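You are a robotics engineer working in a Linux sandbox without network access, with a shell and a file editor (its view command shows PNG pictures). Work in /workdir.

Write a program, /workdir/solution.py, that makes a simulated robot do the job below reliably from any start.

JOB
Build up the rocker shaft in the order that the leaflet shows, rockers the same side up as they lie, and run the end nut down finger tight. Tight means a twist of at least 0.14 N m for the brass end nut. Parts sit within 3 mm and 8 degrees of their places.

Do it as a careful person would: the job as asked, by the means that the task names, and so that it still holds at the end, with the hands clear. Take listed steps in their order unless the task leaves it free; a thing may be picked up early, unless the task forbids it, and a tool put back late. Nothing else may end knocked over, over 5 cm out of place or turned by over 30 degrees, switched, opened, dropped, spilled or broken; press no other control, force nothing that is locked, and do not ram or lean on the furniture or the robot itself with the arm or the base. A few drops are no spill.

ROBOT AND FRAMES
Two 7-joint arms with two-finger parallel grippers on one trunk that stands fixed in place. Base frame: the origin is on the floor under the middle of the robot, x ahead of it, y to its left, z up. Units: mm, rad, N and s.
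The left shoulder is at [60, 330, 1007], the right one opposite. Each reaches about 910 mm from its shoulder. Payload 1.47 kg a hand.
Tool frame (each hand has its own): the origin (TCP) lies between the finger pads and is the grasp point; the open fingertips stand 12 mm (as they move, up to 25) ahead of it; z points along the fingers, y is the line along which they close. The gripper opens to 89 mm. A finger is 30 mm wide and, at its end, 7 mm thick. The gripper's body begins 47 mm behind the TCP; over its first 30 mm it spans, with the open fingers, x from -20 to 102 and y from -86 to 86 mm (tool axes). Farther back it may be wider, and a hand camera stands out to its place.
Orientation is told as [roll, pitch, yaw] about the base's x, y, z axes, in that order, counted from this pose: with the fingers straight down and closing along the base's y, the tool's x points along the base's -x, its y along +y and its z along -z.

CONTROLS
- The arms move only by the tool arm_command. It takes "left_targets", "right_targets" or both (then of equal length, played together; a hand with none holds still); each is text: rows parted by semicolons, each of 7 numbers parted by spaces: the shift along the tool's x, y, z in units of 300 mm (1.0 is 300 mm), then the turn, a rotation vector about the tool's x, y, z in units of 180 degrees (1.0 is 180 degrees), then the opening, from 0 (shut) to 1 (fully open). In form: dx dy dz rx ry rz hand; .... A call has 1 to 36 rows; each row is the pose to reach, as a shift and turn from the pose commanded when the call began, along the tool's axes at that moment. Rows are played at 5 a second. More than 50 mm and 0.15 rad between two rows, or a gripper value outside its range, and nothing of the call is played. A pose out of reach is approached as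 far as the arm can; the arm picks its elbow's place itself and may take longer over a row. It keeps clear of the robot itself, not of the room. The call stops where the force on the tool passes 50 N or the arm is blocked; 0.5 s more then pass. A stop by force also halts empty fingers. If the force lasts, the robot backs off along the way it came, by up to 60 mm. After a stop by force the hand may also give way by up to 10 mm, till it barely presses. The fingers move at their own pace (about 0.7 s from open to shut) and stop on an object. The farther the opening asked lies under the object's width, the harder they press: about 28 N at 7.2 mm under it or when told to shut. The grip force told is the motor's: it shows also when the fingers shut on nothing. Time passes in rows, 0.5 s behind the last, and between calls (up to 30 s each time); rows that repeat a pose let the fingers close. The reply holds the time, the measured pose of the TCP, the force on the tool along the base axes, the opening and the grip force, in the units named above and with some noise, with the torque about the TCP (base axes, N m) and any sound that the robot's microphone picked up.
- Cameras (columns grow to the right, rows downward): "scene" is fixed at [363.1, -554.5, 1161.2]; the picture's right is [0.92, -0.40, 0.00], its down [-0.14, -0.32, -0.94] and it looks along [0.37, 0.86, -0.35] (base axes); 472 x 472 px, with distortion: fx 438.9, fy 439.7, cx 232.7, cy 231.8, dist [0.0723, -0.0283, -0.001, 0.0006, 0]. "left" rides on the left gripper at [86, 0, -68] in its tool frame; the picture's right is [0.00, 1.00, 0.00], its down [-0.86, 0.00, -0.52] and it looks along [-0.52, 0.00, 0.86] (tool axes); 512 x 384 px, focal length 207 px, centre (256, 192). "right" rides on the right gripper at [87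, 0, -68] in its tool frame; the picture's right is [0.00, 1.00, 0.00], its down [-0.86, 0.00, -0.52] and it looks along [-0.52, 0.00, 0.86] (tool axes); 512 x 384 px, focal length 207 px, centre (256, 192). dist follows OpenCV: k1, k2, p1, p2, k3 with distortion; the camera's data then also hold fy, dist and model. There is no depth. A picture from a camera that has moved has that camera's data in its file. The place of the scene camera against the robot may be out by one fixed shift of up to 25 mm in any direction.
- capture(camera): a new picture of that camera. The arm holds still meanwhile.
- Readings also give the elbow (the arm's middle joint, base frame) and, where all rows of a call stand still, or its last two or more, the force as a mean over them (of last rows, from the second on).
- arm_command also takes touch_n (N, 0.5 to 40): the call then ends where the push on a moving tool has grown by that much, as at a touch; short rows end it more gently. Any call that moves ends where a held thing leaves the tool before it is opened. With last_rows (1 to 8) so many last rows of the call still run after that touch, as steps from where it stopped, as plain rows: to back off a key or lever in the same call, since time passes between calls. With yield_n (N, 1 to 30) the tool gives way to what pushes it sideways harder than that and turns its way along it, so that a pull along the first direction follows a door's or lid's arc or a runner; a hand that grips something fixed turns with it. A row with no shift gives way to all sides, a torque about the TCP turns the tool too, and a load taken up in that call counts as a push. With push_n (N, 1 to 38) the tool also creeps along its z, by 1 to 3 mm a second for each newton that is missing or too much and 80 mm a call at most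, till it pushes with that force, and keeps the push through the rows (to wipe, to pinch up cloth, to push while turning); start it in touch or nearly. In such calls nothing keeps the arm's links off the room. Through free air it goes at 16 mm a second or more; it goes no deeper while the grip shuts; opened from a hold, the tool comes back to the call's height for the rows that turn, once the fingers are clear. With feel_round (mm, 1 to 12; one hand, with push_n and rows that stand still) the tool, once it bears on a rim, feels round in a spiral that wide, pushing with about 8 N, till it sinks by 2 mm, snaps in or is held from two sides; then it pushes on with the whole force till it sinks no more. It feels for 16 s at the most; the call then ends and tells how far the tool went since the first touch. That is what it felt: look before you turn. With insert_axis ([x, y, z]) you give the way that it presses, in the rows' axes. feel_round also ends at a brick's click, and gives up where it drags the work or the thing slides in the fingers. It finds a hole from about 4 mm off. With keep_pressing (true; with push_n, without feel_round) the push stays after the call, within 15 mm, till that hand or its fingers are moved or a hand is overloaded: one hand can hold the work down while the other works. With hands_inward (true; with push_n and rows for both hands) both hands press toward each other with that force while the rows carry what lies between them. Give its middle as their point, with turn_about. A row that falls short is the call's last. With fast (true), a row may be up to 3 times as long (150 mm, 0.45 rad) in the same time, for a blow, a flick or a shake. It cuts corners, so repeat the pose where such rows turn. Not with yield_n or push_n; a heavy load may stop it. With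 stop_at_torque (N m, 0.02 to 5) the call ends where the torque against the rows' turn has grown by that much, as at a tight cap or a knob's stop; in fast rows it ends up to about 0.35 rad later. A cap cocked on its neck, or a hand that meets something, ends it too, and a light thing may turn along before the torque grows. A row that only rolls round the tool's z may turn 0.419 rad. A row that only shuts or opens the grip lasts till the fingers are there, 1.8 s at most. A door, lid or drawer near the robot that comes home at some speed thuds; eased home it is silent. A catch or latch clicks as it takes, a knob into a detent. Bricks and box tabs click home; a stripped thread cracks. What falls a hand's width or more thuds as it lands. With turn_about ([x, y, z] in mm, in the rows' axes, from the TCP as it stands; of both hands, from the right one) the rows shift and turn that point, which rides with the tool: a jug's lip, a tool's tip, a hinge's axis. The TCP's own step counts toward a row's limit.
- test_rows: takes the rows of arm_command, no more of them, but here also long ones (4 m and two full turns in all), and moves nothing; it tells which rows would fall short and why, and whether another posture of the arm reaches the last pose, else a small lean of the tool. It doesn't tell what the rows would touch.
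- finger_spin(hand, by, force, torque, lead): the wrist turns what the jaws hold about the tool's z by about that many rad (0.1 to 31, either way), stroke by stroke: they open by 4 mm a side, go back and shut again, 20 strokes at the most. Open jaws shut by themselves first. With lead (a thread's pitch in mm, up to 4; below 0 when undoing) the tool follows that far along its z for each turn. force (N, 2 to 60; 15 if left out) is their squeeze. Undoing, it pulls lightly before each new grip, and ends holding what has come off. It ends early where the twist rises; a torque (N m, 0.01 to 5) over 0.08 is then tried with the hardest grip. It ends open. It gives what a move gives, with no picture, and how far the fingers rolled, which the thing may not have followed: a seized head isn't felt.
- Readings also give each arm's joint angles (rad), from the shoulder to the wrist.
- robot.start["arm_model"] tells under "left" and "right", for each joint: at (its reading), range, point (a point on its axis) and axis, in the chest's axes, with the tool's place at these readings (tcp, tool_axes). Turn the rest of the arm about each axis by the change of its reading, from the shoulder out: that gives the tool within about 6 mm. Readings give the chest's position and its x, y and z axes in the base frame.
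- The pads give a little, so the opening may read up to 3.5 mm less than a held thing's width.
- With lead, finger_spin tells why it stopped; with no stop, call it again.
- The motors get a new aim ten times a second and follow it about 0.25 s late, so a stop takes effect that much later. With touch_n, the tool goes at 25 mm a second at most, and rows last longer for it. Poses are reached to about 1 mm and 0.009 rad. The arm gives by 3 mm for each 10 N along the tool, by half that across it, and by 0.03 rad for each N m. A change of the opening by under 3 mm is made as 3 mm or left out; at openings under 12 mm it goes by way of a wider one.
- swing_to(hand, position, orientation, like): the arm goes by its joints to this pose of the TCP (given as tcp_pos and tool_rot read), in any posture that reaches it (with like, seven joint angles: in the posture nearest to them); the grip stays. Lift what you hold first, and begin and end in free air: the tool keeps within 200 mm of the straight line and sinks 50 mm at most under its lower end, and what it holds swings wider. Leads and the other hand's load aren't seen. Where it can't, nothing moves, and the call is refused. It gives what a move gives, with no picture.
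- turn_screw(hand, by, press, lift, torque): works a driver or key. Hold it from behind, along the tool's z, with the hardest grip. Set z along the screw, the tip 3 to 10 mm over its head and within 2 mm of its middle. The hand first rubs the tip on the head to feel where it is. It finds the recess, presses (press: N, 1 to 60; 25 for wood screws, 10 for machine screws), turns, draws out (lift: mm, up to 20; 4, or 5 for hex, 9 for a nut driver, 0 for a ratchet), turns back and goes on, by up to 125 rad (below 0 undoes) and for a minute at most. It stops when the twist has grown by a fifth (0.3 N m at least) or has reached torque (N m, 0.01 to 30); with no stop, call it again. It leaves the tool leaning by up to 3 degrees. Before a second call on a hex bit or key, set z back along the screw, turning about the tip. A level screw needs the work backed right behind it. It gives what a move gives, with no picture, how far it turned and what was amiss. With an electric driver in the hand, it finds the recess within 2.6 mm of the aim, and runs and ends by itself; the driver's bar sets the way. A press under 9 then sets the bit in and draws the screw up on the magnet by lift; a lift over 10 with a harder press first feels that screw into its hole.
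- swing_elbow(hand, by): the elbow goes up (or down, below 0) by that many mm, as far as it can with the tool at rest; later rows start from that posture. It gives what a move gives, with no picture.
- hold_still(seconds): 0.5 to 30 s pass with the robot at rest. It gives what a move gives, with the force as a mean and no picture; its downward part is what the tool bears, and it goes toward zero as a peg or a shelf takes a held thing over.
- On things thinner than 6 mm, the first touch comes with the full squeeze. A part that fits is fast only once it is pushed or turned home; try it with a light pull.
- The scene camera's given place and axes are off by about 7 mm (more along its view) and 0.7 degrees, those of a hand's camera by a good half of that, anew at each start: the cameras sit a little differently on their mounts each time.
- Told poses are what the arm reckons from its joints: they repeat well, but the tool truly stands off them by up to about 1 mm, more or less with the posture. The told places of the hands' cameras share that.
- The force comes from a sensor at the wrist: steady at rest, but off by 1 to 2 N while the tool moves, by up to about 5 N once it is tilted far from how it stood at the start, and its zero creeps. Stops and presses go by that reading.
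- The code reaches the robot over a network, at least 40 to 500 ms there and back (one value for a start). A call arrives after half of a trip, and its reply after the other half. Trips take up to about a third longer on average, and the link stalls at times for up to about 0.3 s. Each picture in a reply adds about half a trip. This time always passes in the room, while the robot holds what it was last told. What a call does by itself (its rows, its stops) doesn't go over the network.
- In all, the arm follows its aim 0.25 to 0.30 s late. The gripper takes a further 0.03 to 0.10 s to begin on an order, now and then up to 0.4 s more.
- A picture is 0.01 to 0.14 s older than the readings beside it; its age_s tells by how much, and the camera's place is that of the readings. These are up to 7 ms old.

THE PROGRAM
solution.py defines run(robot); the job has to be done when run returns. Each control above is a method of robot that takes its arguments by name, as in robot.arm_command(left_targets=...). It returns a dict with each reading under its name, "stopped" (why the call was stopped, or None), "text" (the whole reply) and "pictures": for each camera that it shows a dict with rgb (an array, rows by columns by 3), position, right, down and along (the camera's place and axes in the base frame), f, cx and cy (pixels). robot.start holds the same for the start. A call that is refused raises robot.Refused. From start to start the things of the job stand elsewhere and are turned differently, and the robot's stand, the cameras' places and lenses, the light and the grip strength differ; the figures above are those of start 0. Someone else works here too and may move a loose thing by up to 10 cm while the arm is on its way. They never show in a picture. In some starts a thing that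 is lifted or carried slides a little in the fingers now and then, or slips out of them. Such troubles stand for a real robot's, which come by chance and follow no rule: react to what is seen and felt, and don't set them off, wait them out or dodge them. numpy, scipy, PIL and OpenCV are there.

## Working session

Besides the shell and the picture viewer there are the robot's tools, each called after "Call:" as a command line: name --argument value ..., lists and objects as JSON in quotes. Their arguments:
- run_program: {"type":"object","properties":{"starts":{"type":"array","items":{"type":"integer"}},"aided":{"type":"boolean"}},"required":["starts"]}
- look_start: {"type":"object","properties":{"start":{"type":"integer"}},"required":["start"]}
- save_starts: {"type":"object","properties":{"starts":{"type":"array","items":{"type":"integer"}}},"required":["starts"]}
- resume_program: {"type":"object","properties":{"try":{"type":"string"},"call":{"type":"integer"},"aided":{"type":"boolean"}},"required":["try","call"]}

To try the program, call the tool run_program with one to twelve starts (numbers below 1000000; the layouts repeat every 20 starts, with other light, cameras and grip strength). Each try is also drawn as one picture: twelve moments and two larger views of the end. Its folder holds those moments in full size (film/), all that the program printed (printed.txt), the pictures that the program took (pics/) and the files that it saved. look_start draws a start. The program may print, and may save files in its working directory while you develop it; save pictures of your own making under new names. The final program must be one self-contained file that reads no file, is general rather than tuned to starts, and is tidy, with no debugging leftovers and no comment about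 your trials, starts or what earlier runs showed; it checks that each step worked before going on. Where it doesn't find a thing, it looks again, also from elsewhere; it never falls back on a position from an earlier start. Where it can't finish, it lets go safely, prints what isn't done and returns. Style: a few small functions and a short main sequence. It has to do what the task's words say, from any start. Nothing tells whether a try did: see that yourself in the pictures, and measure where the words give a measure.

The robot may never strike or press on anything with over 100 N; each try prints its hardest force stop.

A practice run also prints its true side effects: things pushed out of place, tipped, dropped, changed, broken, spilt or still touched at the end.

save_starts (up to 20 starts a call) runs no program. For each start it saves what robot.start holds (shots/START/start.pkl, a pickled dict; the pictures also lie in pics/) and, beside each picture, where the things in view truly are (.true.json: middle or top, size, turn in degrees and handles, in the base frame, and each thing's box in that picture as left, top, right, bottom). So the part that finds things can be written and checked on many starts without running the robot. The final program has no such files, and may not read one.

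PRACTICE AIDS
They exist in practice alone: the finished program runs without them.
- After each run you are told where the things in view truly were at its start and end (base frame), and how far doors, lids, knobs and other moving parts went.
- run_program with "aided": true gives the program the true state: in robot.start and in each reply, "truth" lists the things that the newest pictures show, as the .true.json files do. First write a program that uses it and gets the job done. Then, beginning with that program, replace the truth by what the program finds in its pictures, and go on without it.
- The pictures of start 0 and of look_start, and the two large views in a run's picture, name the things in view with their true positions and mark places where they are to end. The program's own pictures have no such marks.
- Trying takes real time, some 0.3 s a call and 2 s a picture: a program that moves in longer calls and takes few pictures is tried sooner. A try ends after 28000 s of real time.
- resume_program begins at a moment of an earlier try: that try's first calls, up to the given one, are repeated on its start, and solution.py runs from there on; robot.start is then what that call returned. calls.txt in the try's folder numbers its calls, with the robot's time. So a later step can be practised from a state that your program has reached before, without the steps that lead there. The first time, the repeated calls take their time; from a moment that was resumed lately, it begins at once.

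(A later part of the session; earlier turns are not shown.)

Call:
run_program --starts '[41,43,517,44,45,46,47,48]' --aided true

```text
start 41: the program ran to its end; ended at 1022 s after 506 calls; force stops 0; side effects: none; picture: runs/026_start41/film.png
truly, at the start (base frame, mm): black exhaust rocker middle [692.0, 405.0, 760.0], turned -82.0 degrees; alloy pedestal middle [700.0, 304.0, 762.0], turned -86.0 degrees; blue inlet rocker middle [767.0, -110.0, 760.0], turned -85.0 degrees; yellow spacer spring middle [620.0, -20.0, 767.0], turned -90.0 degrees; black exhaust rocker middle [621.0, 410.0, 760.0], turned -96.0 degrees; alloy pedestal middle [780.0, 311.0, 762.0], turned -95.0 degrees; blue inlet rocker middle [691.0, -105.0, 760.0], turned -98.0 degrees; yellow spacer spring middle [690.0, -20.0, 767.0], turned -90.0 degrees; black exhaust rocker middle [766.0, 410.0, 760.0], turned -94.0 degrees; alloy pedestal middle [620.0, 305.0, 762.0], turned -90.0 degrees; blue inlet rocker middle [622.0, -110.0, 760.0], turned -86.0 degrees; bronze thrust collar middle [765.0, -10.0, 757.0], turned -90.0 degrees; brass end nut middle [645.0, 45.0, 758.0], turned -90.0 degrees; rocker shaft stand middle [685.0, 160.0, 884.0], turned -90.0 degrees
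truly, at the end (base frame, mm): black exhaust rocker middle [687.0, 155.0, 868.0], turned -91.0 degrees; alloy pedestal middle [676.0, 160.0, 886.0], turned -91.0 degrees; blue inlet rocker middle [684.0, 155.0, 986.0], turned -132.0 degrees; yellow spacer spring middle [686.0, 159.0, 845.0], turned -90.0 degrees; black exhaust rocker middle [687.0, 155.0, 786.0], turned -91.0 degrees; alloy pedestal middle [676.0, 158.0, 968.0], turned -84.0 degrees; blue inlet rocker middle [687.0, 155.0, 904.0], turned -92.0 degrees; yellow spacer spring middle [686.0, 159.0, 927.0], turned -91.0 degrees; black exhaust rocker middle [687.0, 155.0, 950.0], turned -92.0 degrees; alloy pedestal middle [676.0, 159.0, 804.0], turned -90.0 degrees; blue inlet rocker middle [687.0, 155.0, 822.0], turned -92.0 degrees; bronze thrust collar middle [686.0, 160.0, 999.0], turned -84.0 degrees; brass end nut middle [693.0, 35.0, 758.0], turned 30.0 degrees; rocker shaft stand middle [686.0, 160.0, 884.0], turned -90.0 degrees

start 43: the program ran to its end; ended at 1063 s after 423 calls; force stops 0; side effects: none; picture: runs/026_start43/film.png
truly, at the start (base frame, mm): black exhaust rocker middle [692.0, 405.0, 760.0], turned -82.0 degrees; alloy pedestal middle [700.0, 304.0, 762.0], turned -86.0 degrees; blue inlet rocker middle [767.0, -110.0, 760.0], turned -85.0 degrees; yellow spacer spring middle [620.0, -20.0, 767.0], turned -90.0 degrees; black exhaust rocker middle [621.0, 410.0, 760.0], turned -96.0 degrees; alloy pedestal middle [780.0, 311.0, 762.0], turned -95.0 degrees; blue inlet rocker middle [691.0, -105.0, 760.0], turned -98.0 degrees; yellow spacer spring middle [690.0, -20.0, 767.0], turned -90.0 degrees; black exhaust rocker middle [766.0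, 410.0, 760.0], turned -94.0 degrees; alloy pedestal middle [620.0, 305.0, 762.0], turned -90.0 degrees; blue inlet rocker middle [622.0, -110.0, 760.0], turned -86.0 degrees; bronze thrust collar middle [765.0, -10.0, 757.0], turned -90.0 degrees; brass end nut middle [645.0, 45.0, 758.0], turned -90.0 degrees; rocker shaft stand middle [685.0, 160.0, 884.0], turned -90.0 degrees
truly, at the end (base frame, mm): black exhaust rocker middle [687.0, 155.0, 868.0], turned -92.0 degrees; alloy pedestal middle [676.0, 159.0, 886.0], turned -89.0 degrees; blue inlet rocker middle [687.0, 155.0, 986.0], turned -90.0 degrees; yellow spacer spring middle [686.0, 159.0, 845.0], turned -90.0 degrees; black exhaust rocker middle [687.0, 154.0, 786.0], turned -92.0 degrees; alloy pedestal middle [676.0, 159.0, 968.0], turned -90.0 degrees; blue inlet rocker middle [687.0, 155.0, 904.0], turned -91.0 degrees; yellow spacer spring middle [685.0, 159.0, 927.0], turned -91.0 degrees; black exhaust rocker middle [687.0, 154.0, 950.0], turned -91.0 degrees; alloy pedestal middle [676.0, 159.0, 804.0], turned -89.0 degrees; blue inlet rocker middle [687.0, 154.0, 822.0], turned -90.0 degrees; bronze thrust collar middle [685.0, 159.0, 999.0], turned -89.0 degrees; brass end nut middle [685.0, 159.0, 1012.0], turned -88.0 degrees; rocker shaft stand middle [685.0, 159.0, 884.0], turned -90.0 degrees

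start 517: the program ran to its end; ended at 988 s after 383 calls; force stops 0; side effects: none; picture: runs/026_start517/film.png
truly, at the start (base frame, mm): black exhaust rocker middle [692.0, 405.0, 760.0], turned -82.0 degrees; alloy pedestal middle [700.0, 304.0, 762.0], turned -86.0 degrees; blue inlet rocker middle [767.0, -110.0, 760.0], turned -85.0 degrees; yellow spacer spring middle [620.0, -20.0, 767.0], turned -90.0 degrees; black exhaust rocker middle [621.0, 410.0, 760.0], turned -96.0 degrees; alloy pedestal middle [780.0, 311.0, 762.0], turned -95.0 degrees; blue inlet rocker middle [691.0, -105.0, 760.0], turned -98.0 degrees; yellow spacer spring middle [690.0, -20.0, 767.0], turned -90.0 degrees; black exhaust rocker middle [766.0, 410.0, 760.0], turned -94.0 degrees; alloy pedestal middle [620.0, 305.0, 762.0], turned -90.0 degrees; blue inlet rocker middle [622.0, -110.0, 760.0], turned -86.0 degrees; bronze thrust collar middle [765.0, -10.0, 757.0], turned -90.0 degrees; brass end nut middle [645.0, 45.0, 758.0], turned -90.0 degrees; rocker shaft stand middle [685.0, 160.0, 884.0], turned -90.0 degrees
truly, at the end (base frame, mm): black exhaust rocker middle [686.0, 156.0, 868.0], turned -93.0 degrees; alloy pedestal middle [676.0, 160.0, 886.0], turned -91.0 degrees; blue inlet rocker middle [686.0, 156.0, 986.0], turned -91.0 degrees; yellow spacer spring middle [685.0, 161.0, 845.0], turned -89.0 degrees; black exhaust rocker middle [686.0, 155.0, 786.0], turned -93.0 degrees; alloy pedestal middle [676.0, 161.0, 968.0], turned -93.0 degrees; blue inlet rocker middle [687.0, 156.0, 904.0], turned -93.0 degrees; yellow spacer spring middle [685.0, 161.0, 927.0], turned -93.0 degrees; black exhaust rocker middle [687.0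, 156.0, 950.0], turned -93.0 degrees; alloy pedestal middle [676.0, 160.0, 804.0], turned -91.0 degrees; blue inlet rocker middle [686.0, 155.0, 822.0], turned -91.0 degrees; bronze thrust collar middle [685.0, 160.0, 999.0], turned -89.0 degrees; brass end nut middle [685.0, 160.0, 1012.0], turned -87.0 degrees; rocker shaft stand middle [685.0, 160.0, 884.0], turned -90.0 degrees

start 44: the program ran to its end; ended at 851 s after 359 calls; force stops 0; side effects: none; picture: runs/026_start44/film.png
truly, at the start (base frame, mm): black exhaust rocker middle [692.0, 406.0, 760.0], turned -82.0 degrees; alloy pedestal middle [700.0, 304.0, 762.0], turned -86.0 degrees; blue inlet rocker middle [767.0, -109.0, 760.0], turned -85.0 degrees; yellow spacer spring middle [620.0, -20.0, 767.0], turned -90.0 degrees; black exhaust rocker middle [621.0, 410.0, 760.0], turned -96.0 degrees; alloy pedestal middle [780.0, 311.0, 762.0], turned -95.0 degrees; blue inlet rocker middle [691.0, -105.0, 760.0], turned -98.0 degrees; yellow spacer spring middle [690.0, -20.0, 767.0], turned -90.0 degrees; black exhaust rocker middle [766.0, 410.0, 760.0], turned -94.0 degrees; alloy pedestal middle [620.0, 305.0, 762.0], turned -90.0 degrees; blue inlet rocker middle [622.0, -109.0, 760.0], turned -86.0 degrees; bronze thrust collar middle [765.0, -10.0, 757.0], turned -90.0 degrees; brass end nut middle [645.0, 45.0, 758.0], turned -90.0 degrees
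truly, at the end (base frame, mm): black exhaust rocker middle [686.0, 156.0, 868.0], turned -94.0 degrees; alloy pedestal middle [676.0, 160.0, 886.0], turned -90.0 degrees; blue inlet rocker middle [687.0, 156.0, 986.0], turned -93.0 degrees; yellow spacer spring middle [686.0, 159.0, 845.0], turned -89.0 degrees; black exhaust rocker middle [687.0, 155.0, 786.0], turned -92.0 degrees; alloy pedestal middle [676.0, 160.0, 968.0], turned -90.0 degrees; blue inlet rocker middle [687.0, 155.0, 904.0], turned -92.0 degrees; yellow spacer spring middle [685.0, 160.0, 927.0], turned -93.0 degrees; black exhaust rocker middle [687.0, 156.0, 950.0], turned -93.0 degrees; alloy pedestal middle [676.0, 160.0, 804.0], turned -90.0 degrees; blue inlet rocker middle [687.0, 155.0, 822.0], turned -90.0 degrees; bronze thrust collar middle [685.0, 160.0, 999.0], turned -86.0 degrees; brass end nut middle [685.0, 160.0, 1012.0], turned -109.0 degrees; rocker shaft stand middle [685.0, 160.0, 884.0], turned -90.0 degrees

start 45: the program ran to its end; ended at 800 s after 346 calls; force stops 0; side effects: none; picture: runs/026_start45/film.png
truly, at the start (base frame, mm): black exhaust rocker middle [692.0, 405.0, 760.0], turned -82.0 degrees; alloy pedestal middle [700.0, 304.0, 762.0], turned -86.0 degrees; blue inlet rocker middle [767.0, -110.0, 760.0], turned -85.0 degrees; yellow spacer spring middle [620.0, -20.0, 767.0], turned -90.0 degrees; black exhaust rocker middle [621.0, 410.0, 760.0], turned -96.0 degrees; alloy pedestal middle [780.0, 311.0, 762.0], turned -95.0 degrees; blue inlet rocker middle [691.0, -105.0, 760.0], turned -98.0 degrees; yellow spacer spring middle [690.0, -20.0, 767.0], turned -90.0 degrees; black exhaust rocker middle [766.0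, 410.0, 760.0], turned -94.0 degrees; alloy pedestal middle [620.0, 305.0, 762.0], turned -90.0 degrees; blue inlet rocker middle [622.0, -110.0, 760.0], turned -86.0 degrees; bronze thrust collar middle [765.0, -10.0, 757.0], turned -90.0 degrees; brass end nut middle [645.0, 45.0, 758.0], turned -90.0 degrees; rocker shaft stand middle [685.0, 160.0, 884.0], turned -90.0 degrees
truly, at the end (base frame, mm): black exhaust rocker middle [688.0, 155.0, 868.0], turned -92.0 degrees; alloy pedestal middle [677.0, 160.0, 886.0], turned -89.0 degrees; blue inlet rocker middle [687.0, 155.0, 986.0], turned -93.0 degrees; yellow spacer spring middle [687.0, 159.0, 845.0], turned -90.0 degrees; black exhaust rocker middle [688.0, 155.0, 786.0], turned -91.0 degrees; alloy pedestal middle [677.0, 159.0, 968.0], turned -87.0 degrees; blue inlet rocker middle [688.0, 155.0, 904.0], turned -91.0 degrees; yellow spacer spring middle [687.0, 160.0, 927.0], turned -89.0 degrees; black exhaust rocker middle [688.0, 155.0, 950.0], turned -92.0 degrees; alloy pedestal middle [677.0, 160.0, 804.0], turned -90.0 degrees; blue inlet rocker middle [688.0, 155.0, 822.0], turned -91.0 degrees; bronze thrust collar middle [686.0, 160.0, 999.0], turned -107.0 degrees; brass end nut middle [686.0, 160.0, 1012.0], turned -87.0 degrees; rocker shaft stand middle [686.0, 160.0, 884.0], turned -90.0 degrees

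start 46: the program ran to its end; ended at 846 s after 375 calls; force stops 0; side effects: none; picture: runs/026_start46/film.png
truly, at the start (base frame, mm): black exhaust rocker middle [692.0, 405.0, 760.0], turned -82.0 degrees; alloy pedestal middle [700.0, 304.0, 762.0], turned -86.0 degrees; blue inlet rocker middle [767.0, -110.0, 760.0], turned -85.0 degrees; yellow spacer spring middle [620.0, -20.0, 767.0], turned -90.0 degrees; black exhaust rocker middle [621.0, 410.0, 760.0], turned -96.0 degrees; alloy pedestal middle [780.0, 311.0, 762.0], turned -95.0 degrees; blue inlet rocker middle [691.0, -105.0, 760.0], turned -98.0 degrees; yellow spacer spring middle [690.0, -20.0, 767.0], turned -90.0 degrees; black exhaust rocker middle [766.0, 410.0, 760.0], turned -94.0 degrees; alloy pedestal middle [620.0, 305.0, 762.0], turned -90.0 degrees; blue inlet rocker middle [622.0, -110.0, 760.0], turned -86.0 degrees; bronze thrust collar middle [765.0, -10.0, 757.0], turned -90.0 degrees; brass end nut middle [645.0, 45.0, 758.0], turned -90.0 degrees; rocker shaft stand middle [685.0, 160.0, 884.0], turned -90.0 degrees
truly, at the end (base frame, mm): black exhaust rocker middle [687.0, 156.0, 868.0], turned -92.0 degrees; alloy pedestal middle [676.0, 159.0, 886.0], turned -89.0 degrees; blue inlet rocker middle [686.0, 155.0, 986.0], turned -92.0 degrees; yellow spacer spring middle [685.0, 160.0, 845.0], turned -90.0 degrees; black exhaust rocker middle [687.0, 156.0, 786.0], turned -91.0 degrees; alloy pedestal middle [676.0, 160.0, 968.0], turned -92.0 degrees; blue inlet rocker middle [687.0, 156.0, 904.0], turned -92.0 degrees; yellow spacer spring middle [686.0, 159.0, 927.0], turned -90.0 degrees; black exhaust rocker middle [687.0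, 155.0, 950.0], turned -92.0 degrees; alloy pedestal middle [676.0, 159.0, 804.0], turned -89.0 degrees; blue inlet rocker middle [687.0, 155.0, 822.0], turned -91.0 degrees; bronze thrust collar middle [685.0, 160.0, 999.0], turned -88.0 degrees; brass end nut middle [685.0, 160.0, 1012.0], turned -87.0 degrees; rocker shaft stand middle [685.0, 160.0, 884.0], turned -90.0 degrees

start 47: the program ran to its end; ended at 847 s after 369 calls; force stops 0; side effects: none; picture: runs/026_start47/film.png
truly, at the start (base frame, mm): black exhaust rocker middle [692.0, 405.0, 760.0], turned -82.0 degrees; alloy pedestal middle [700.0, 304.0, 762.0], turned -86.0 degrees; blue inlet rocker middle [767.0, -110.0, 760.0], turned -85.0 degrees; yellow spacer spring middle [620.0, -20.0, 767.0], turned -90.0 degrees; black exhaust rocker middle [621.0, 410.0, 760.0], turned -96.0 degrees; alloy pedestal middle [780.0, 311.0, 762.0], turned -95.0 degrees; blue inlet rocker middle [691.0, -105.0, 760.0], turned -98.0 degrees; yellow spacer spring middle [690.0, -20.0, 767.0], turned -90.0 degrees; black exhaust rocker middle [766.0, 410.0, 760.0], turned -94.0 degrees; alloy pedestal middle [620.0, 305.0, 762.0], turned -90.0 degrees; blue inlet rocker middle [622.0, -110.0, 760.0], turned -86.0 degrees; bronze thrust collar middle [765.0, -10.0, 757.0], turned -90.0 degrees; brass end nut middle [645.0, 45.0, 758.0], turned -90.0 degrees; rocker shaft stand middle [685.0, 160.0, 884.0], turned -90.0 degrees
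truly, at the end (base frame, mm): black exhaust rocker middle [686.0, 153.0, 868.0], turned -90.0 degrees; alloy pedestal middle [675.0, 156.0, 886.0], turned -80.0 degrees; blue inlet rocker middle [686.0, 153.0, 986.0], turned -93.0 degrees; yellow spacer spring middle [685.0, 157.0, 845.0], turned -90.0 degrees; black exhaust rocker middle [686.0, 153.0, 786.0], turned -91.0 degrees; alloy pedestal middle [675.0, 155.0, 968.0], turned -77.0 degrees; blue inlet rocker middle [686.0, 153.0, 904.0], turned -92.0 degrees; yellow spacer spring middle [685.0, 157.0, 927.0], turned -89.0 degrees; black exhaust rocker middle [686.0, 153.0, 950.0], turned -93.0 degrees; alloy pedestal middle [675.0, 157.0, 804.0], turned -88.0 degrees; blue inlet rocker middle [686.0, 153.0, 822.0], turned -90.0 degrees; bronze thrust collar middle [685.0, 157.0, 999.0], turned -92.0 degrees; brass end nut middle [685.0, 158.0, 1012.0], turned 160.0 degrees; rocker shaft stand middle [685.0, 158.0, 884.0], turned -90.0 degrees

start 48: the program ran to its end; ended at 986 s after 437 calls; force stops 0; side effects: none; picture: runs/026_start48/film.png
truly, at the start (base frame, mm): black exhaust rocker middle [692.0, 405.0, 760.0], turned -82.0 degrees; alloy pedestal middle [700.0, 304.0, 762.0], turned -86.0 degrees; blue inlet rocker middle [767.0, -110.0, 760.0], turned -85.0 degrees; yellow spacer spring middle [620.0, -20.0, 767.0], turned -90.0 degrees; black exhaust rocker middle [621.0, 410.0, 760.0], turned -96.0 degrees; alloy pedestal middle [780.0, 311.0, 762.0], turned -95.0 degrees; blue inlet rocker middle [691.0, -105.0, 760.0], turned -98.0 degrees; yellow spacer spring middle [690.0, -20.0, 767.0], turned -90.0 degrees; black exhaust rocker middle [766.0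, 410.0, 760.0], turned -94.0 degrees; alloy pedestal middle [620.0, 305.0, 762.0], turned -90.0 degrees; blue inlet rocker middle [622.0, -110.0, 760.0], turned -86.0 degrees; bronze thrust collar middle [765.0, -10.0, 757.0], turned -90.0 degrees; brass end nut middle [645.0, 45.0, 758.0], turned -90.0 degrees
truly, at the end (base frame, mm): black exhaust rocker middle [687.0, 155.0, 868.0], turned -91.0 degrees; alloy pedestal middle [675.0, 159.0, 886.0], turned -89.0 degrees; blue inlet rocker middle [686.0, 154.0, 986.0], turned -94.0 degrees; yellow spacer spring middle [686.0, 159.0, 845.0], turned -89.0 degrees; black exhaust rocker middle [687.0, 155.0, 786.0], turned -90.0 degrees; alloy pedestal middle [675.0, 160.0, 968.0], turned -93.0 degrees; blue inlet rocker middle [687.0, 155.0, 904.0], turned -92.0 degrees; yellow spacer spring middle [686.0, 159.0, 927.0], turned -90.0 degrees; black exhaust rocker middle [687.0, 155.0, 950.0], turned -91.0 degrees; alloy pedestal middle [676.0, 159.0, 804.0], turned 91.0 degrees; blue inlet rocker middle [687.0, 155.0, 822.0], turned -92.0 degrees; bronze thrust collar middle [685.0, 159.0, 999.0], turned -90.0 degrees; brass end nut middle [685.0, 159.0, 1012.0], turned -88.0 degrees; rocker shaft stand middle [685.0, 159.0, 884.0], turned -90.0 degrees
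```

```bash
cd /workdir; ls; ls runs | tail -20; wc -l src/*.py; cat dev/build.sh; cat dev/log.py; cat dev/x4.py; cat dev/rec.py
```

```text
dev
pics
runs
shots
solution.py
src
src_013
src_017
src_019b
src_023
start0
v
023_start31
023_start33
023_start34
023_start35
023_start36
023_start37
024_start38
024_start39
024_start40
024_start41
024_start42
024_start43
026_start41
026_start43
026_start44
026_start45
026_start46
026_start47
026_start48
026_start517
  198 src/a_head.py
  173 src/b_arm.py
  136 src/c2_find.py
  136 src/c_see.py
  293 src/d_plan.py
  396 src/e_steps.py
 1332 total
#!/bin/bash
cd /workdir; cat src/a_head.py src/b_arm.py src/c_see.py src/c2_find.py src/d_plan.py src/e_steps.py "$@" > solution.py; python -c "import ast;ast.parse(open('/workdir/solution.py').read())"
# ---- dev logging
def _wrap(name,after):
    fn=globals()[name]
    def w(*a,**k):
        r=fn(*a,**k); after(r,*a,**k); return r
    w.__name__=name; globals()[name]=w
_wrap('look_closely',lambda f,b,p,g,h: print("FOUND",f.name,f.pos,f.heading,f.score,g.heading,g.lean,g.play,g.slack,'' if g.carries else 'SHIFT'))
def _seated(r,v,b,seat):
    top,under=r
    if sys._getframe(2).f_code.co_name=='straighten': print("STRAIGHTENED",seat.name,misturn(b,top),misturn(b,under))
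    else: print("SEATED",seat.name,top and (top.pos-seat.pos,misturn(b,top),top.score),misturn(b,under))
_wrap('read_stack',_seated)
_screw=Hand.screw
def _s(h,by):
    r=_screw(h,by); print('SPIN rolled',round(r[0],1),r[1]); return r
Hand.screw=_s
# ---- dev test: leave the top rocker turned before the nut, so that the last check has work to do
_fn=fit_nut; _ap=add_part
def add_part(bench,name):
    if name=='nut':
        rocker=bench.stack()[-2]; grip=turning_grip(bench,rocker.turned(-14),True)
        look_down_on(bench,grip,rocker); close_on(grip,rocker,to=58); to=rocker.turned(np.random.default_rng().choice([-17,-14,-11,12]))
        grip.hand.move(*grip.hand.grip.pose(to)); release(grip,to); print('SPOILT',to.heading)
    _ap(bench,name)
# ---- recorder
import pickle, sys, traceback
class Recorder:
    def __init__(s): s.log=[]; s.truth=None; s.n=0; s.t=0
    def bind(s, robot): s.robot=robot; s.start=robot.start; s.Refused=robot.Refused; s.last=robot.start; s.truth=robot.start.get('truth'); pickle.dump(robot.start,open('start.pkl','wb')); return s
    def __getattr__(s, name):
        def call(**kw):
            s.n+=1
            who='>'.join(f.name for f in traceback.extract_stack()[:-1] if f.name not in('w','_s','<genexpr>','call','run','<module>','real_run','move','look','fit_part','_run_module_as_main','_run_code'))[-60:]
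            try: r=getattr(s.robot,name)(**kw)
            except s.Refused as e:
                print('   #%d %s REFUSED %s'%(s.n,who,e)); raise
            if r.get('truth') is not None: s.truth=r['truth']
            if name=='capture':
                fr=sys._getframe(2); loc={k:(v.name,v.pos,v.heading) for k,v in fr.f_locals.items() if isinstance(v,Thing)}
                b=fr.f_locals.get('bench')
                s.log.append(dict(n=s.n,who=who,side=kw['camera'],pic={k:v for k,v in r['pictures'][kw['camera']].items() if k!='rgb'},read={k:v for k,v in s.last.items() if k not in('pictures','truth','text')},truth=r.get('truth'),things=loc,fitted=list(b.fitted) if b else []))
                pickle.dump(s.log,open('log.pkl','wb')); print('   #%d %s picture'%(s.n,who))
            else:
                s.last=r; side=kw.get('hand') or ('left' if 'left_targets' in kw else 'right')
                snd=[l for l in r['text'].split('\n') if 'heard' in l]
                print('   #%d t%.0f %s %s %s p%s w%.1f F%s q%s %s %s'%(s.n,r['t'],who,side[0],name[:5],np.round(r[side+'_tcp_pos'],1).tolist(),r[side+'_width'],np.round(r[side+'_wrist_force'],1).tolist(),np.round(r[side+'_joint angles'],1).tolist(),r['stopped'] or '',snd or ''))
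            return r
        return call
REC=Recorder()
real_run=run
def run(robot):
    try: real_run(REC.bind(robot))
    except Exception: traceback.print_exc(file=sys.stdout)
    print('end t',REC.last['t'],' '*2500)
```

```bash
cd /workdir; cat src/a_head.py src/b_arm.py
```

```text
"""Builds up the rocker shaft and runs its end nut down finger tight.

Each part is found with a hand camera, taken by its hub with the hand leaning so far that
the shaft passes behind the gripper, threaded on by feel and carried down to its seat.
Lengths are in mm, headings in degrees about the base's z axis.
"""
from collections import Counter
from contextlib import suppress
from dataclasses import dataclass, replace
from functools import cached_property, lru_cache
from itertools import islice, product

import cv2
import numpy as np
from scipy.ndimage import gaussian_filter
from scipy.spatial.transform import Rotation

# The leaflet's order, from the foot of the shaft up.
GROUP = ["black rocker", "pedestal", "blue rocker"]
ORDER = GROUP + ["spring"] + GROUP + ["spring"] + GROUP + ["collar", "nut"]

PLATE_TOP, FIRST_SEAT, SHOULDER, SHAFT_TOP = 12.0, 26.0, 254.0, 264.0  # over the board
BOARD_THICKNESS = 12.0
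THREAD_PITCH, NUT_TORQUE = 1.5, 0.2
LEAN = 40.0  # of the hand, from the vertical, while it carries a part down the shaft
NEAR = 90.0  # to the shaft, within which a loose part comes to lie under the stack
HOVER, HEADROOM = 90.0, 10.0  # of the hand over a loose part, of a held part over the shaft
UP = np.array([0.0, 0.0, 1.0])
FINGERS_DOWN = np.diag([-1.0, 1.0, -1.0])


class Trouble(Exception):
    """A step did not work out."""


def spin(heading):
    return Rotation.from_euler("z", heading, degrees=True).as_matrix()


def toward(heading):
    return spin(heading)[:, 0]


def wrap(angle, period=360.0):
    return (angle + period / 2) % period - period / 2


def tool_axes(heading, lean):
    """The fingers point down and, by `lean`, toward `heading`; the camera trails."""
    return Rotation.from_euler("yz", [-lean, heading], degrees=True).as_matrix() @ FINGERS_DOWN


# ---------------------------------------------------------------- the things

def prism(outline, low, high):
    return np.array([[(x, y, z) for x, y in outline] for z in (low, high)], float)


def block(x0, x1, y0, y1, low, high):
    return prism([(x0, y0), (x1, y0), (x1, y1), (x0, y1)], low, high)


def disc(radius, low, high, x=0.0, y=0.0, corners=24):
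    angles = np.arange(corners) * 2 * np.pi / corners
    return prism(np.c_[x + radius * np.cos(angles), y + radius * np.sin(angles)], low, high)


def footprint(points):
    return cv2.convexHull(points.reshape(-1, 3)[:, :2].round().astype(np.int32))


@dataclass(frozen=True)
class Kind:
    """A kind of thing, about its bore, lying as it is to sit when the stand's label faces -x.

    A grip is the heading of the hand, the point (x, y) between the fingers and the width there.
    """
    colours: str
    height: float
    solids: tuple  # convex prisms
    grips: tuple = ()  # that take it onto the shaft or, where it has fallen over, tip it upright
    spare_grips: tuple = ()  # that only do to shift it
    period: float = 360.0  # the turn after which it looks the same; 0 for round things
    shown: tuple = ()  # the prisms that have its colour, where not all do
    match: float = 0.42  # the least score at which it counts as seen


def grips_at(width, headings, point=(0.0, 0.0)):
    return tuple((heading, point, width) for heading in headings)


def fallen(kind, angles, grips, spare_grips):
    """A kind as it lies after a fall that has turned it about z, y and x."""
    turn = Rotation.from_euler("zyx", angles, degrees=True).as_matrix().T
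    solids, shown = ([(solid - kind.height / 2 * UP) @ turn for solid in group]
                     for group in (kind.solids, kind.shown))
    lift = -solids[0][..., 2].min() * UP
    return replace(kind, grips=grips, spare_grips=spare_grips, period=kind.period or 180,
                   solids=tuple(solid + lift for solid in solids),
                   shown=tuple(solid + lift for solid in shown),
                   match=0.35 if kind.colours == "blue" else 0.2)


ROCKER_BODY = (
    disc(14, 0, 16),
    prism([(8.5, -11), (-7.5, -12), (2, -35), (7, -35)], 3, 13),
    prism([(7.5, 11), (6.7, 18), (-3.7, 18), (-7, 11)], 3, 13),
    block(-4.2, 7.2, 18, 27.5, 4, 12))
ROCKER_STEEL = block(-12, 14.5, 20.5, 25.5, 6, 10), disc(4.3, 3, 13, -1.5, -33.5)
ROCKER = Kind("black", 16.0, ROCKER_BODY + ROCKER_STEEL, grips_at(28, (-68, 68, -90, 90, -112, 112)),
              grips_at(67, (0, 180), (0, -5)), shown=ROCKER_BODY, match=0.2)
ROCKER_FALLS = {
    "upside down": ((0, 180, 0), ROCKER.spare_grips, ROCKER.grips),
    "pad down": ((0, -90, 14), grips_at(67, [0], (0, -5)), grips_at(16, (-90, 90))),
    "pad up": ((180, -90, -11), grips_at(67, [0], (0, 5)), grips_at(16, (-90, 90)))}
PEDESTAL = (
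    disc(15, 0, 20),
    prism([(-9, 11.5), (-27, 14.5), (-27, -14.5), (-9, -11.5)], 0, 20),
    block(-34, -27, -27, 27, 0, 20))
SPRING = Kind("brass", 30.0, (disc(12.5, 0, 30),), grips_at(25, range(-180, 180, 15)), period=0,
              shown=(disc(12.2, 2, 27.5),))
PLATE = prism([(70, 65), (65, 70), (-65, 70), (-70, 65), (-70, -65), (-65, -70), (65, -70), (70, -65)],
              0, PLATE_TOP - 1)
BOARD = block(-150, 150, -326, 326, -4, 0)
RAILS = block(-140, 140, 312, 326, 0, 12), block(-140, 140, -326, -312, 0, 12)
KINDS = {
    "black rocker": ROCKER,
    "blue rocker": replace(ROCKER, colours="blue", match=0.42),
    "pedestal": Kind("grey", 20.0, PEDESTAL, grips_at(49, (-90, 90), (-9.5, 0)),
                     grips_at(30, (0, 180, 155, -155)), shown=tuple(solid[1:] for solid in PEDESTAL)),
    "spring": SPRING,
    "spring, on its side": fallen(SPRING, (0, 90, 0), grips_at(25, (0, 180)), grips_at(30, (-90, 90))),
    "collar": Kind("bronze", 10.0, (disc(15.5, 0, 10),), grips_at(31, range(-180, 180, 15)), period=0),
    "nut": Kind("brass", 12.0, (disc(15, 0, 12, corners=6),), grips_at(26, range(-180, 180, 60)), period=60),
    "foot": Kind("grey", 1.0, (disc(19.8, 0, 1),), period=0, match=0.3),
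    "stand": Kind("red grey", PLATE_TOP, (PLATE, disc(20, 0, FIRST_SEAT), disc(9, 0, SHAFT_TOP)),
                  period=90, shown=(PLATE,), match=0.22),
    "board": Kind("wood", 0.0, (BOARD, *RAILS), period=180, shown=(BOARD,), match=0.1),
}
KINDS.update({f"{name}, {lie}": fallen(KINDS[name], *fall)
              for name in ("black rocker", "blue rocker") for lie, fall in ROCKER_FALLS.items()})

# Colours against the board's: the logs of red over green, of blue over green and of green,
# each with its spread.
COLOURS = {
    "wood": ((0.0, 0.0, -0.1), (0.04, 0.07, 0.45)),
    "bench": ((0.02, 0.13, -0.55), (0.04, 0.05, 0.35)),
    "grey": ((-0.14, 0.30, 0.0), (0.05, 0.08, 0.35)),
    "black": ((-0.08, 0.2, -2.0), (0.14, 0.25, 0.8)),
    "blue": ((-0.38, 0.64, -0.5), (0.12, 0.16, 0.45)),
    "brass": ((0.05, -0.42, -0.45), (0.07, 0.2, 0.6)),
    "bronze": ((0.36, -0.14, -0.65), (0.11, 0.13, 0.5)),
    "red": ((0.5, 0.27, -1.15), (0.18, 0.1, 0.5)),
}


@dataclass(frozen=True, eq=False)
class Thing:
    name: str
    pos: np.ndarray  # the middle of the bore at the thing's underside
    heading: float = 0.0
    score: float = 1.0  # how well it matched the picture

    @property
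    def kind(self):
        return KINDS[self.name]

    @property
    def sort(self):
        """Its name, whichever way up it lies."""
        return self.name.split(",")[0]

    @property
    def fallen(self):
        return self.name != self.sort

    @property
    def aligned(self):
        """Whether its heading on the shaft matters."""
        return self.kind.period == 360

    def at(self, *local):
        return self.pos + spin(self.heading) @ local

    def solids(self, shown=False):
        turn = spin(self.heading).T
        return [self.pos + solid @ turn for solid in shown and self.kind.shown or self.kind.solids]

    def in_line_with(self, other):
        return replace(self, pos=np.r_[other.pos[:2], self.pos[2]])

    def turned(self, by):
        return replace(self, heading=self.heading + by)

    def distance(self, other):
        return np.linalg.norm((self.pos - other.pos)[:2])


# ---------------------------------------------------------------- the arms

class Chain:
    """An arm's kinematics, from the model that the robot gives."""
    REST_PULL = np.array([0.0, 0.0, 1.0, 0.0, 0.5, 0.0, 0.15])  # elbow up, wrist mid-range

    def __init__(self, start, side):
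        model, chest = start["arm_model"][side], np.array(start["chest position"])
        self.at = np.array(model["at"])
        self.low, self.high = np.array(model["range"]).T
        self.points = np.array(model["point"]) + chest
        self.axes = np.array(model["axis"])
        self.tcp = np.array(model["tcp"]) + chest
        self.tool = Rotation.from_matrix(np.transpose(model["tool_axes"])).as_matrix()

    def forward(self, joints):
        """The TCP, the tool's axes, and each joint's point and axis."""
        turns = Rotation.from_rotvec(self.axes * (joints - self.at)[:, None]).as_matrix()
        turn, shift, points, axes = np.eye(3), np.zeros(3), [], []
        for point, axis, own in zip(self.points, self.axes, turns):
            points.append(turn @ point + shift)
            axes.append(turn @ axis)
            shift, turn = shift + turn @ (point - own @ point), turn @ own
        return turn @ self.tcp + shift, turn @ self.tool, np.array(points), np.array(axes)

    def solve(self, pos, tool, joints):
        """Joint angles for a pose, continued from `joints`; None where it is out of reach."""
        for step in range(60):
            at, now, points, axes = self.forward(joints)
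            error = np.r_[(pos - at) / 300, Rotation.from_matrix(tool @ now.T).as_rotvec()]
            if step > 25 and np.linalg.norm(error) < 0.002:
                return joints
            jacobian = np.r_[np.cross(axes, at - points).T / 300, axes.T]
            inverse = jacobian.T @ np.linalg.inv(jacobian @ jacobian.T + 3e-4 * np.eye(6))
            change = inverse @ error
            if step < 22:
                change -= 0.4 * (np.eye(7) - inverse @ jacobian) @ (self.REST_PULL * joints)
            change *= 0.35 / max(0.35, np.abs(change).max())
            joints = np.clip(joints + change, self.low + 0.12, self.high - 0.12)
        return None

    def postures(self, pos, tool):
        """The ways to hold a pose, the wrist rolled one way or the other, the easier first."""
        bearing = np.arctan2(*(pos - self.points[0])[1::-1]) * self.axes[0, 2]
        seeds = [np.array([bearing, 0.6, 0, 1.7, 0.5 * way, 0.7, 1.8 * way]) for way in (1, -1)]
        found = [self.solve(pos, tool, seed) for seed in seeds]
        found = [joints for joints in found if joints is not None and abs(joints[2]) < 1.0]
        return sorted(found, key=lambda joints: self.REST_PULL @ joints ** 2)


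class Hand:
    """One arm with its gripper and camera."""
    FULL_OPENING = 89.0

    def __init__(self, robot, side):
        self.robot, self.side = robot, side
        self.outward = 1 if side == "left" else -1
        self.chain = Chain(robot.start, side)
        self.home = self.chain.points[0] + [360, -30 * self.outward, 30]
        self.rest = self.posture(self.home, -40 * self.outward, 30)
        self.read(robot.start)
        self.asked = self.FULL_OPENING
        picture = robot.start["pictures"][side]
        self.mount = self.axes.T @ (picture["position"] - self.pos)  # the camera's place
        self.mount = calibrate(picture, self)
        self.wood = None  # the board's colour, as this camera sees it
        self.grip = None  # how it holds a part, while it does
        self.load = None  # that part, as it lay

    def posture(self, pos, heading, lean):
        return next(iter(self.chain.postures(pos, tool_axes(heading, lean))), None)

    def read(self, reply):
        side = self.side
        self.pos = np.array(reply[f"{side}_tcp_pos"])
        self.axes = Rotation.from_euler("xyz", reply[f"{side}_tool_rot"]).as_matrix() @ FINGERS_DOWN
        self.joints = np.array(reply[f"{side}_joint angles"])
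        self.force = np.array(reply[f"{side}_wrist_force"])
        self.width = reply[f"{side}_width"]
        self.stopped = reply["stopped"]
        self.commanded = self.pos, self.axes
        return reply

    def move(self, pos=None, axes=None, step=30.0, **options):
        """Goes straight to a pose; tells whether it got there."""
        start, frame = self.commanded
        pos, axes = start if pos is None else pos, frame if axes is None else axes
        shift, turn = frame.T @ (pos - start), Rotation.from_matrix(frame.T @ axes).as_rotvec()
        count = int(min(36, max(np.linalg.norm(shift) / step, np.linalg.norm(turn) / 0.12) + 1))
        opening = min(1.0, self.asked / self.FULL_OPENING)
        rows = [[*shift * share / 300, *turn * share / np.pi, opening]
                for share in np.arange(1, count + 1) / count]
        text = "; ".join(" ".join(f"{value:.5f}" for value in row) for row in rows)
        self.read(self.robot.arm_command(**{f"{self.side}_targets": text}, **options))
        return self.arrived(pos, axes)

    def arrived(self, pos, axes):
        miss = np.linalg.norm(self.pos - pos)
        if not self.stopped and miss < 2:
            self.commanded = pos, axes
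        return not self.stopped and miss < 6

    def open(self, width):
        if width != self.asked:
            self.asked = width
            self.move()

    def swing(self, joints, halvings=2):
        """Goes by the joints to a posture, in stages if need be; tells whether it got there."""
        pos, axes = self.chain.forward(joints)[:2]
        angles = Rotation.from_matrix(axes @ FINGERS_DOWN).as_euler("xyz")
        try:
            self.read(self.robot.swing_to(hand=self.side, position=pos.tolist(),
                                          orientation=angles.tolist(), like=joints.tolist()))
        except self.robot.Refused:
            stages = (self.joints + joints) / 2, joints
            return halvings > 0 and all(self.swing(stage, halvings - 1) for stage in stages)
        return self.arrived(pos, axes)

    def feel_down(self, radius):
        """Feels round, pressing straight down, till the held part sinks."""
        self.move(push_n=4, feel_round=radius, insert_axis=(-self.axes[2]).tolist())

    def screw(self, by):
        """Turns the held nut stroke by stroke; tells how far, and whether it has come up tight."""
        reply = self.read(self.robot.finger_spin(hand=self.side, by=by, force=20, torque=NUT_TORQUE,
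                                                 lead=THREAD_PITCH))
        self.asked = self.width
        return reply["fingers rolled"], "rose to the torque asked" in (self.stopped or "")

    def holds(self):
        """Whether the fingers are shut on something thicker than the shaft."""
        return self.grip is not None and self.width > 20

    def holds_true(self):
        """Whether the fingers hold the part: for the shaft, by just the width that was meant."""
        if self.grip and self.grip.carries:
            return abs(self.width - self.grip.width + 0.5) < 2.5
        return self.grip is not None and self.width > 4

    def check_hold(self):
        if not self.holds_true():
            raise Trouble(f"the {self.load.name} slipped in the fingers")

    def look(self):
        return View(self.robot.capture(camera=self.side)["pictures"][self.side], self)


def fingertip(width):
    """How far the fingertips stand ahead of the TCP at an opening."""
    return np.interp(width, [29, 45, 54, 67, 89], [25.2, 23.8, 22.2, 19.9, 11.7])


def hand_boxes(width):
    """Boxes round the gripper and its camera in the tool frame, the fingers' first."""
    half, tip = width / 2, fingertip(width)
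    boxes = np.array([
        [(-15, 15), (half, half + 7), (tip - 42, tip)],  # finger
        [(-7, 7), (half + 7, half + 12), (tip - 50, tip - 9)],  # its rib
        [(-8, 8), (half, 56 + width / 3), (-65, -30)],  # knuckle
        [(-20, 20), (0, 48), (-80, -47)], [(-38, 38), (0, 50), (-150, -80)],  # body
        [(-54, -38), (0, 15), (-120, -80)], [(-45, 45), (0, 45), (-290, -150)],
        [(76, 95), (0, 14), (-90, -63)], [(95, 108), (0, 14), (-95, -78)],  # camera
    ])
    return [box * [[1], [side], [1]] for box in boxes for side in (1, -1)]


@lru_cache
def hand_points(width):
    """Points all through the gripper and its camera, in the tool frame."""
    ticks = [[np.linspace(a, b, 3 if abs(b - a) < 10 else 7) for a, b in box]
             for box in hand_boxes(width)]
    return np.array([point for box in ticks for point in product(*box)])
```

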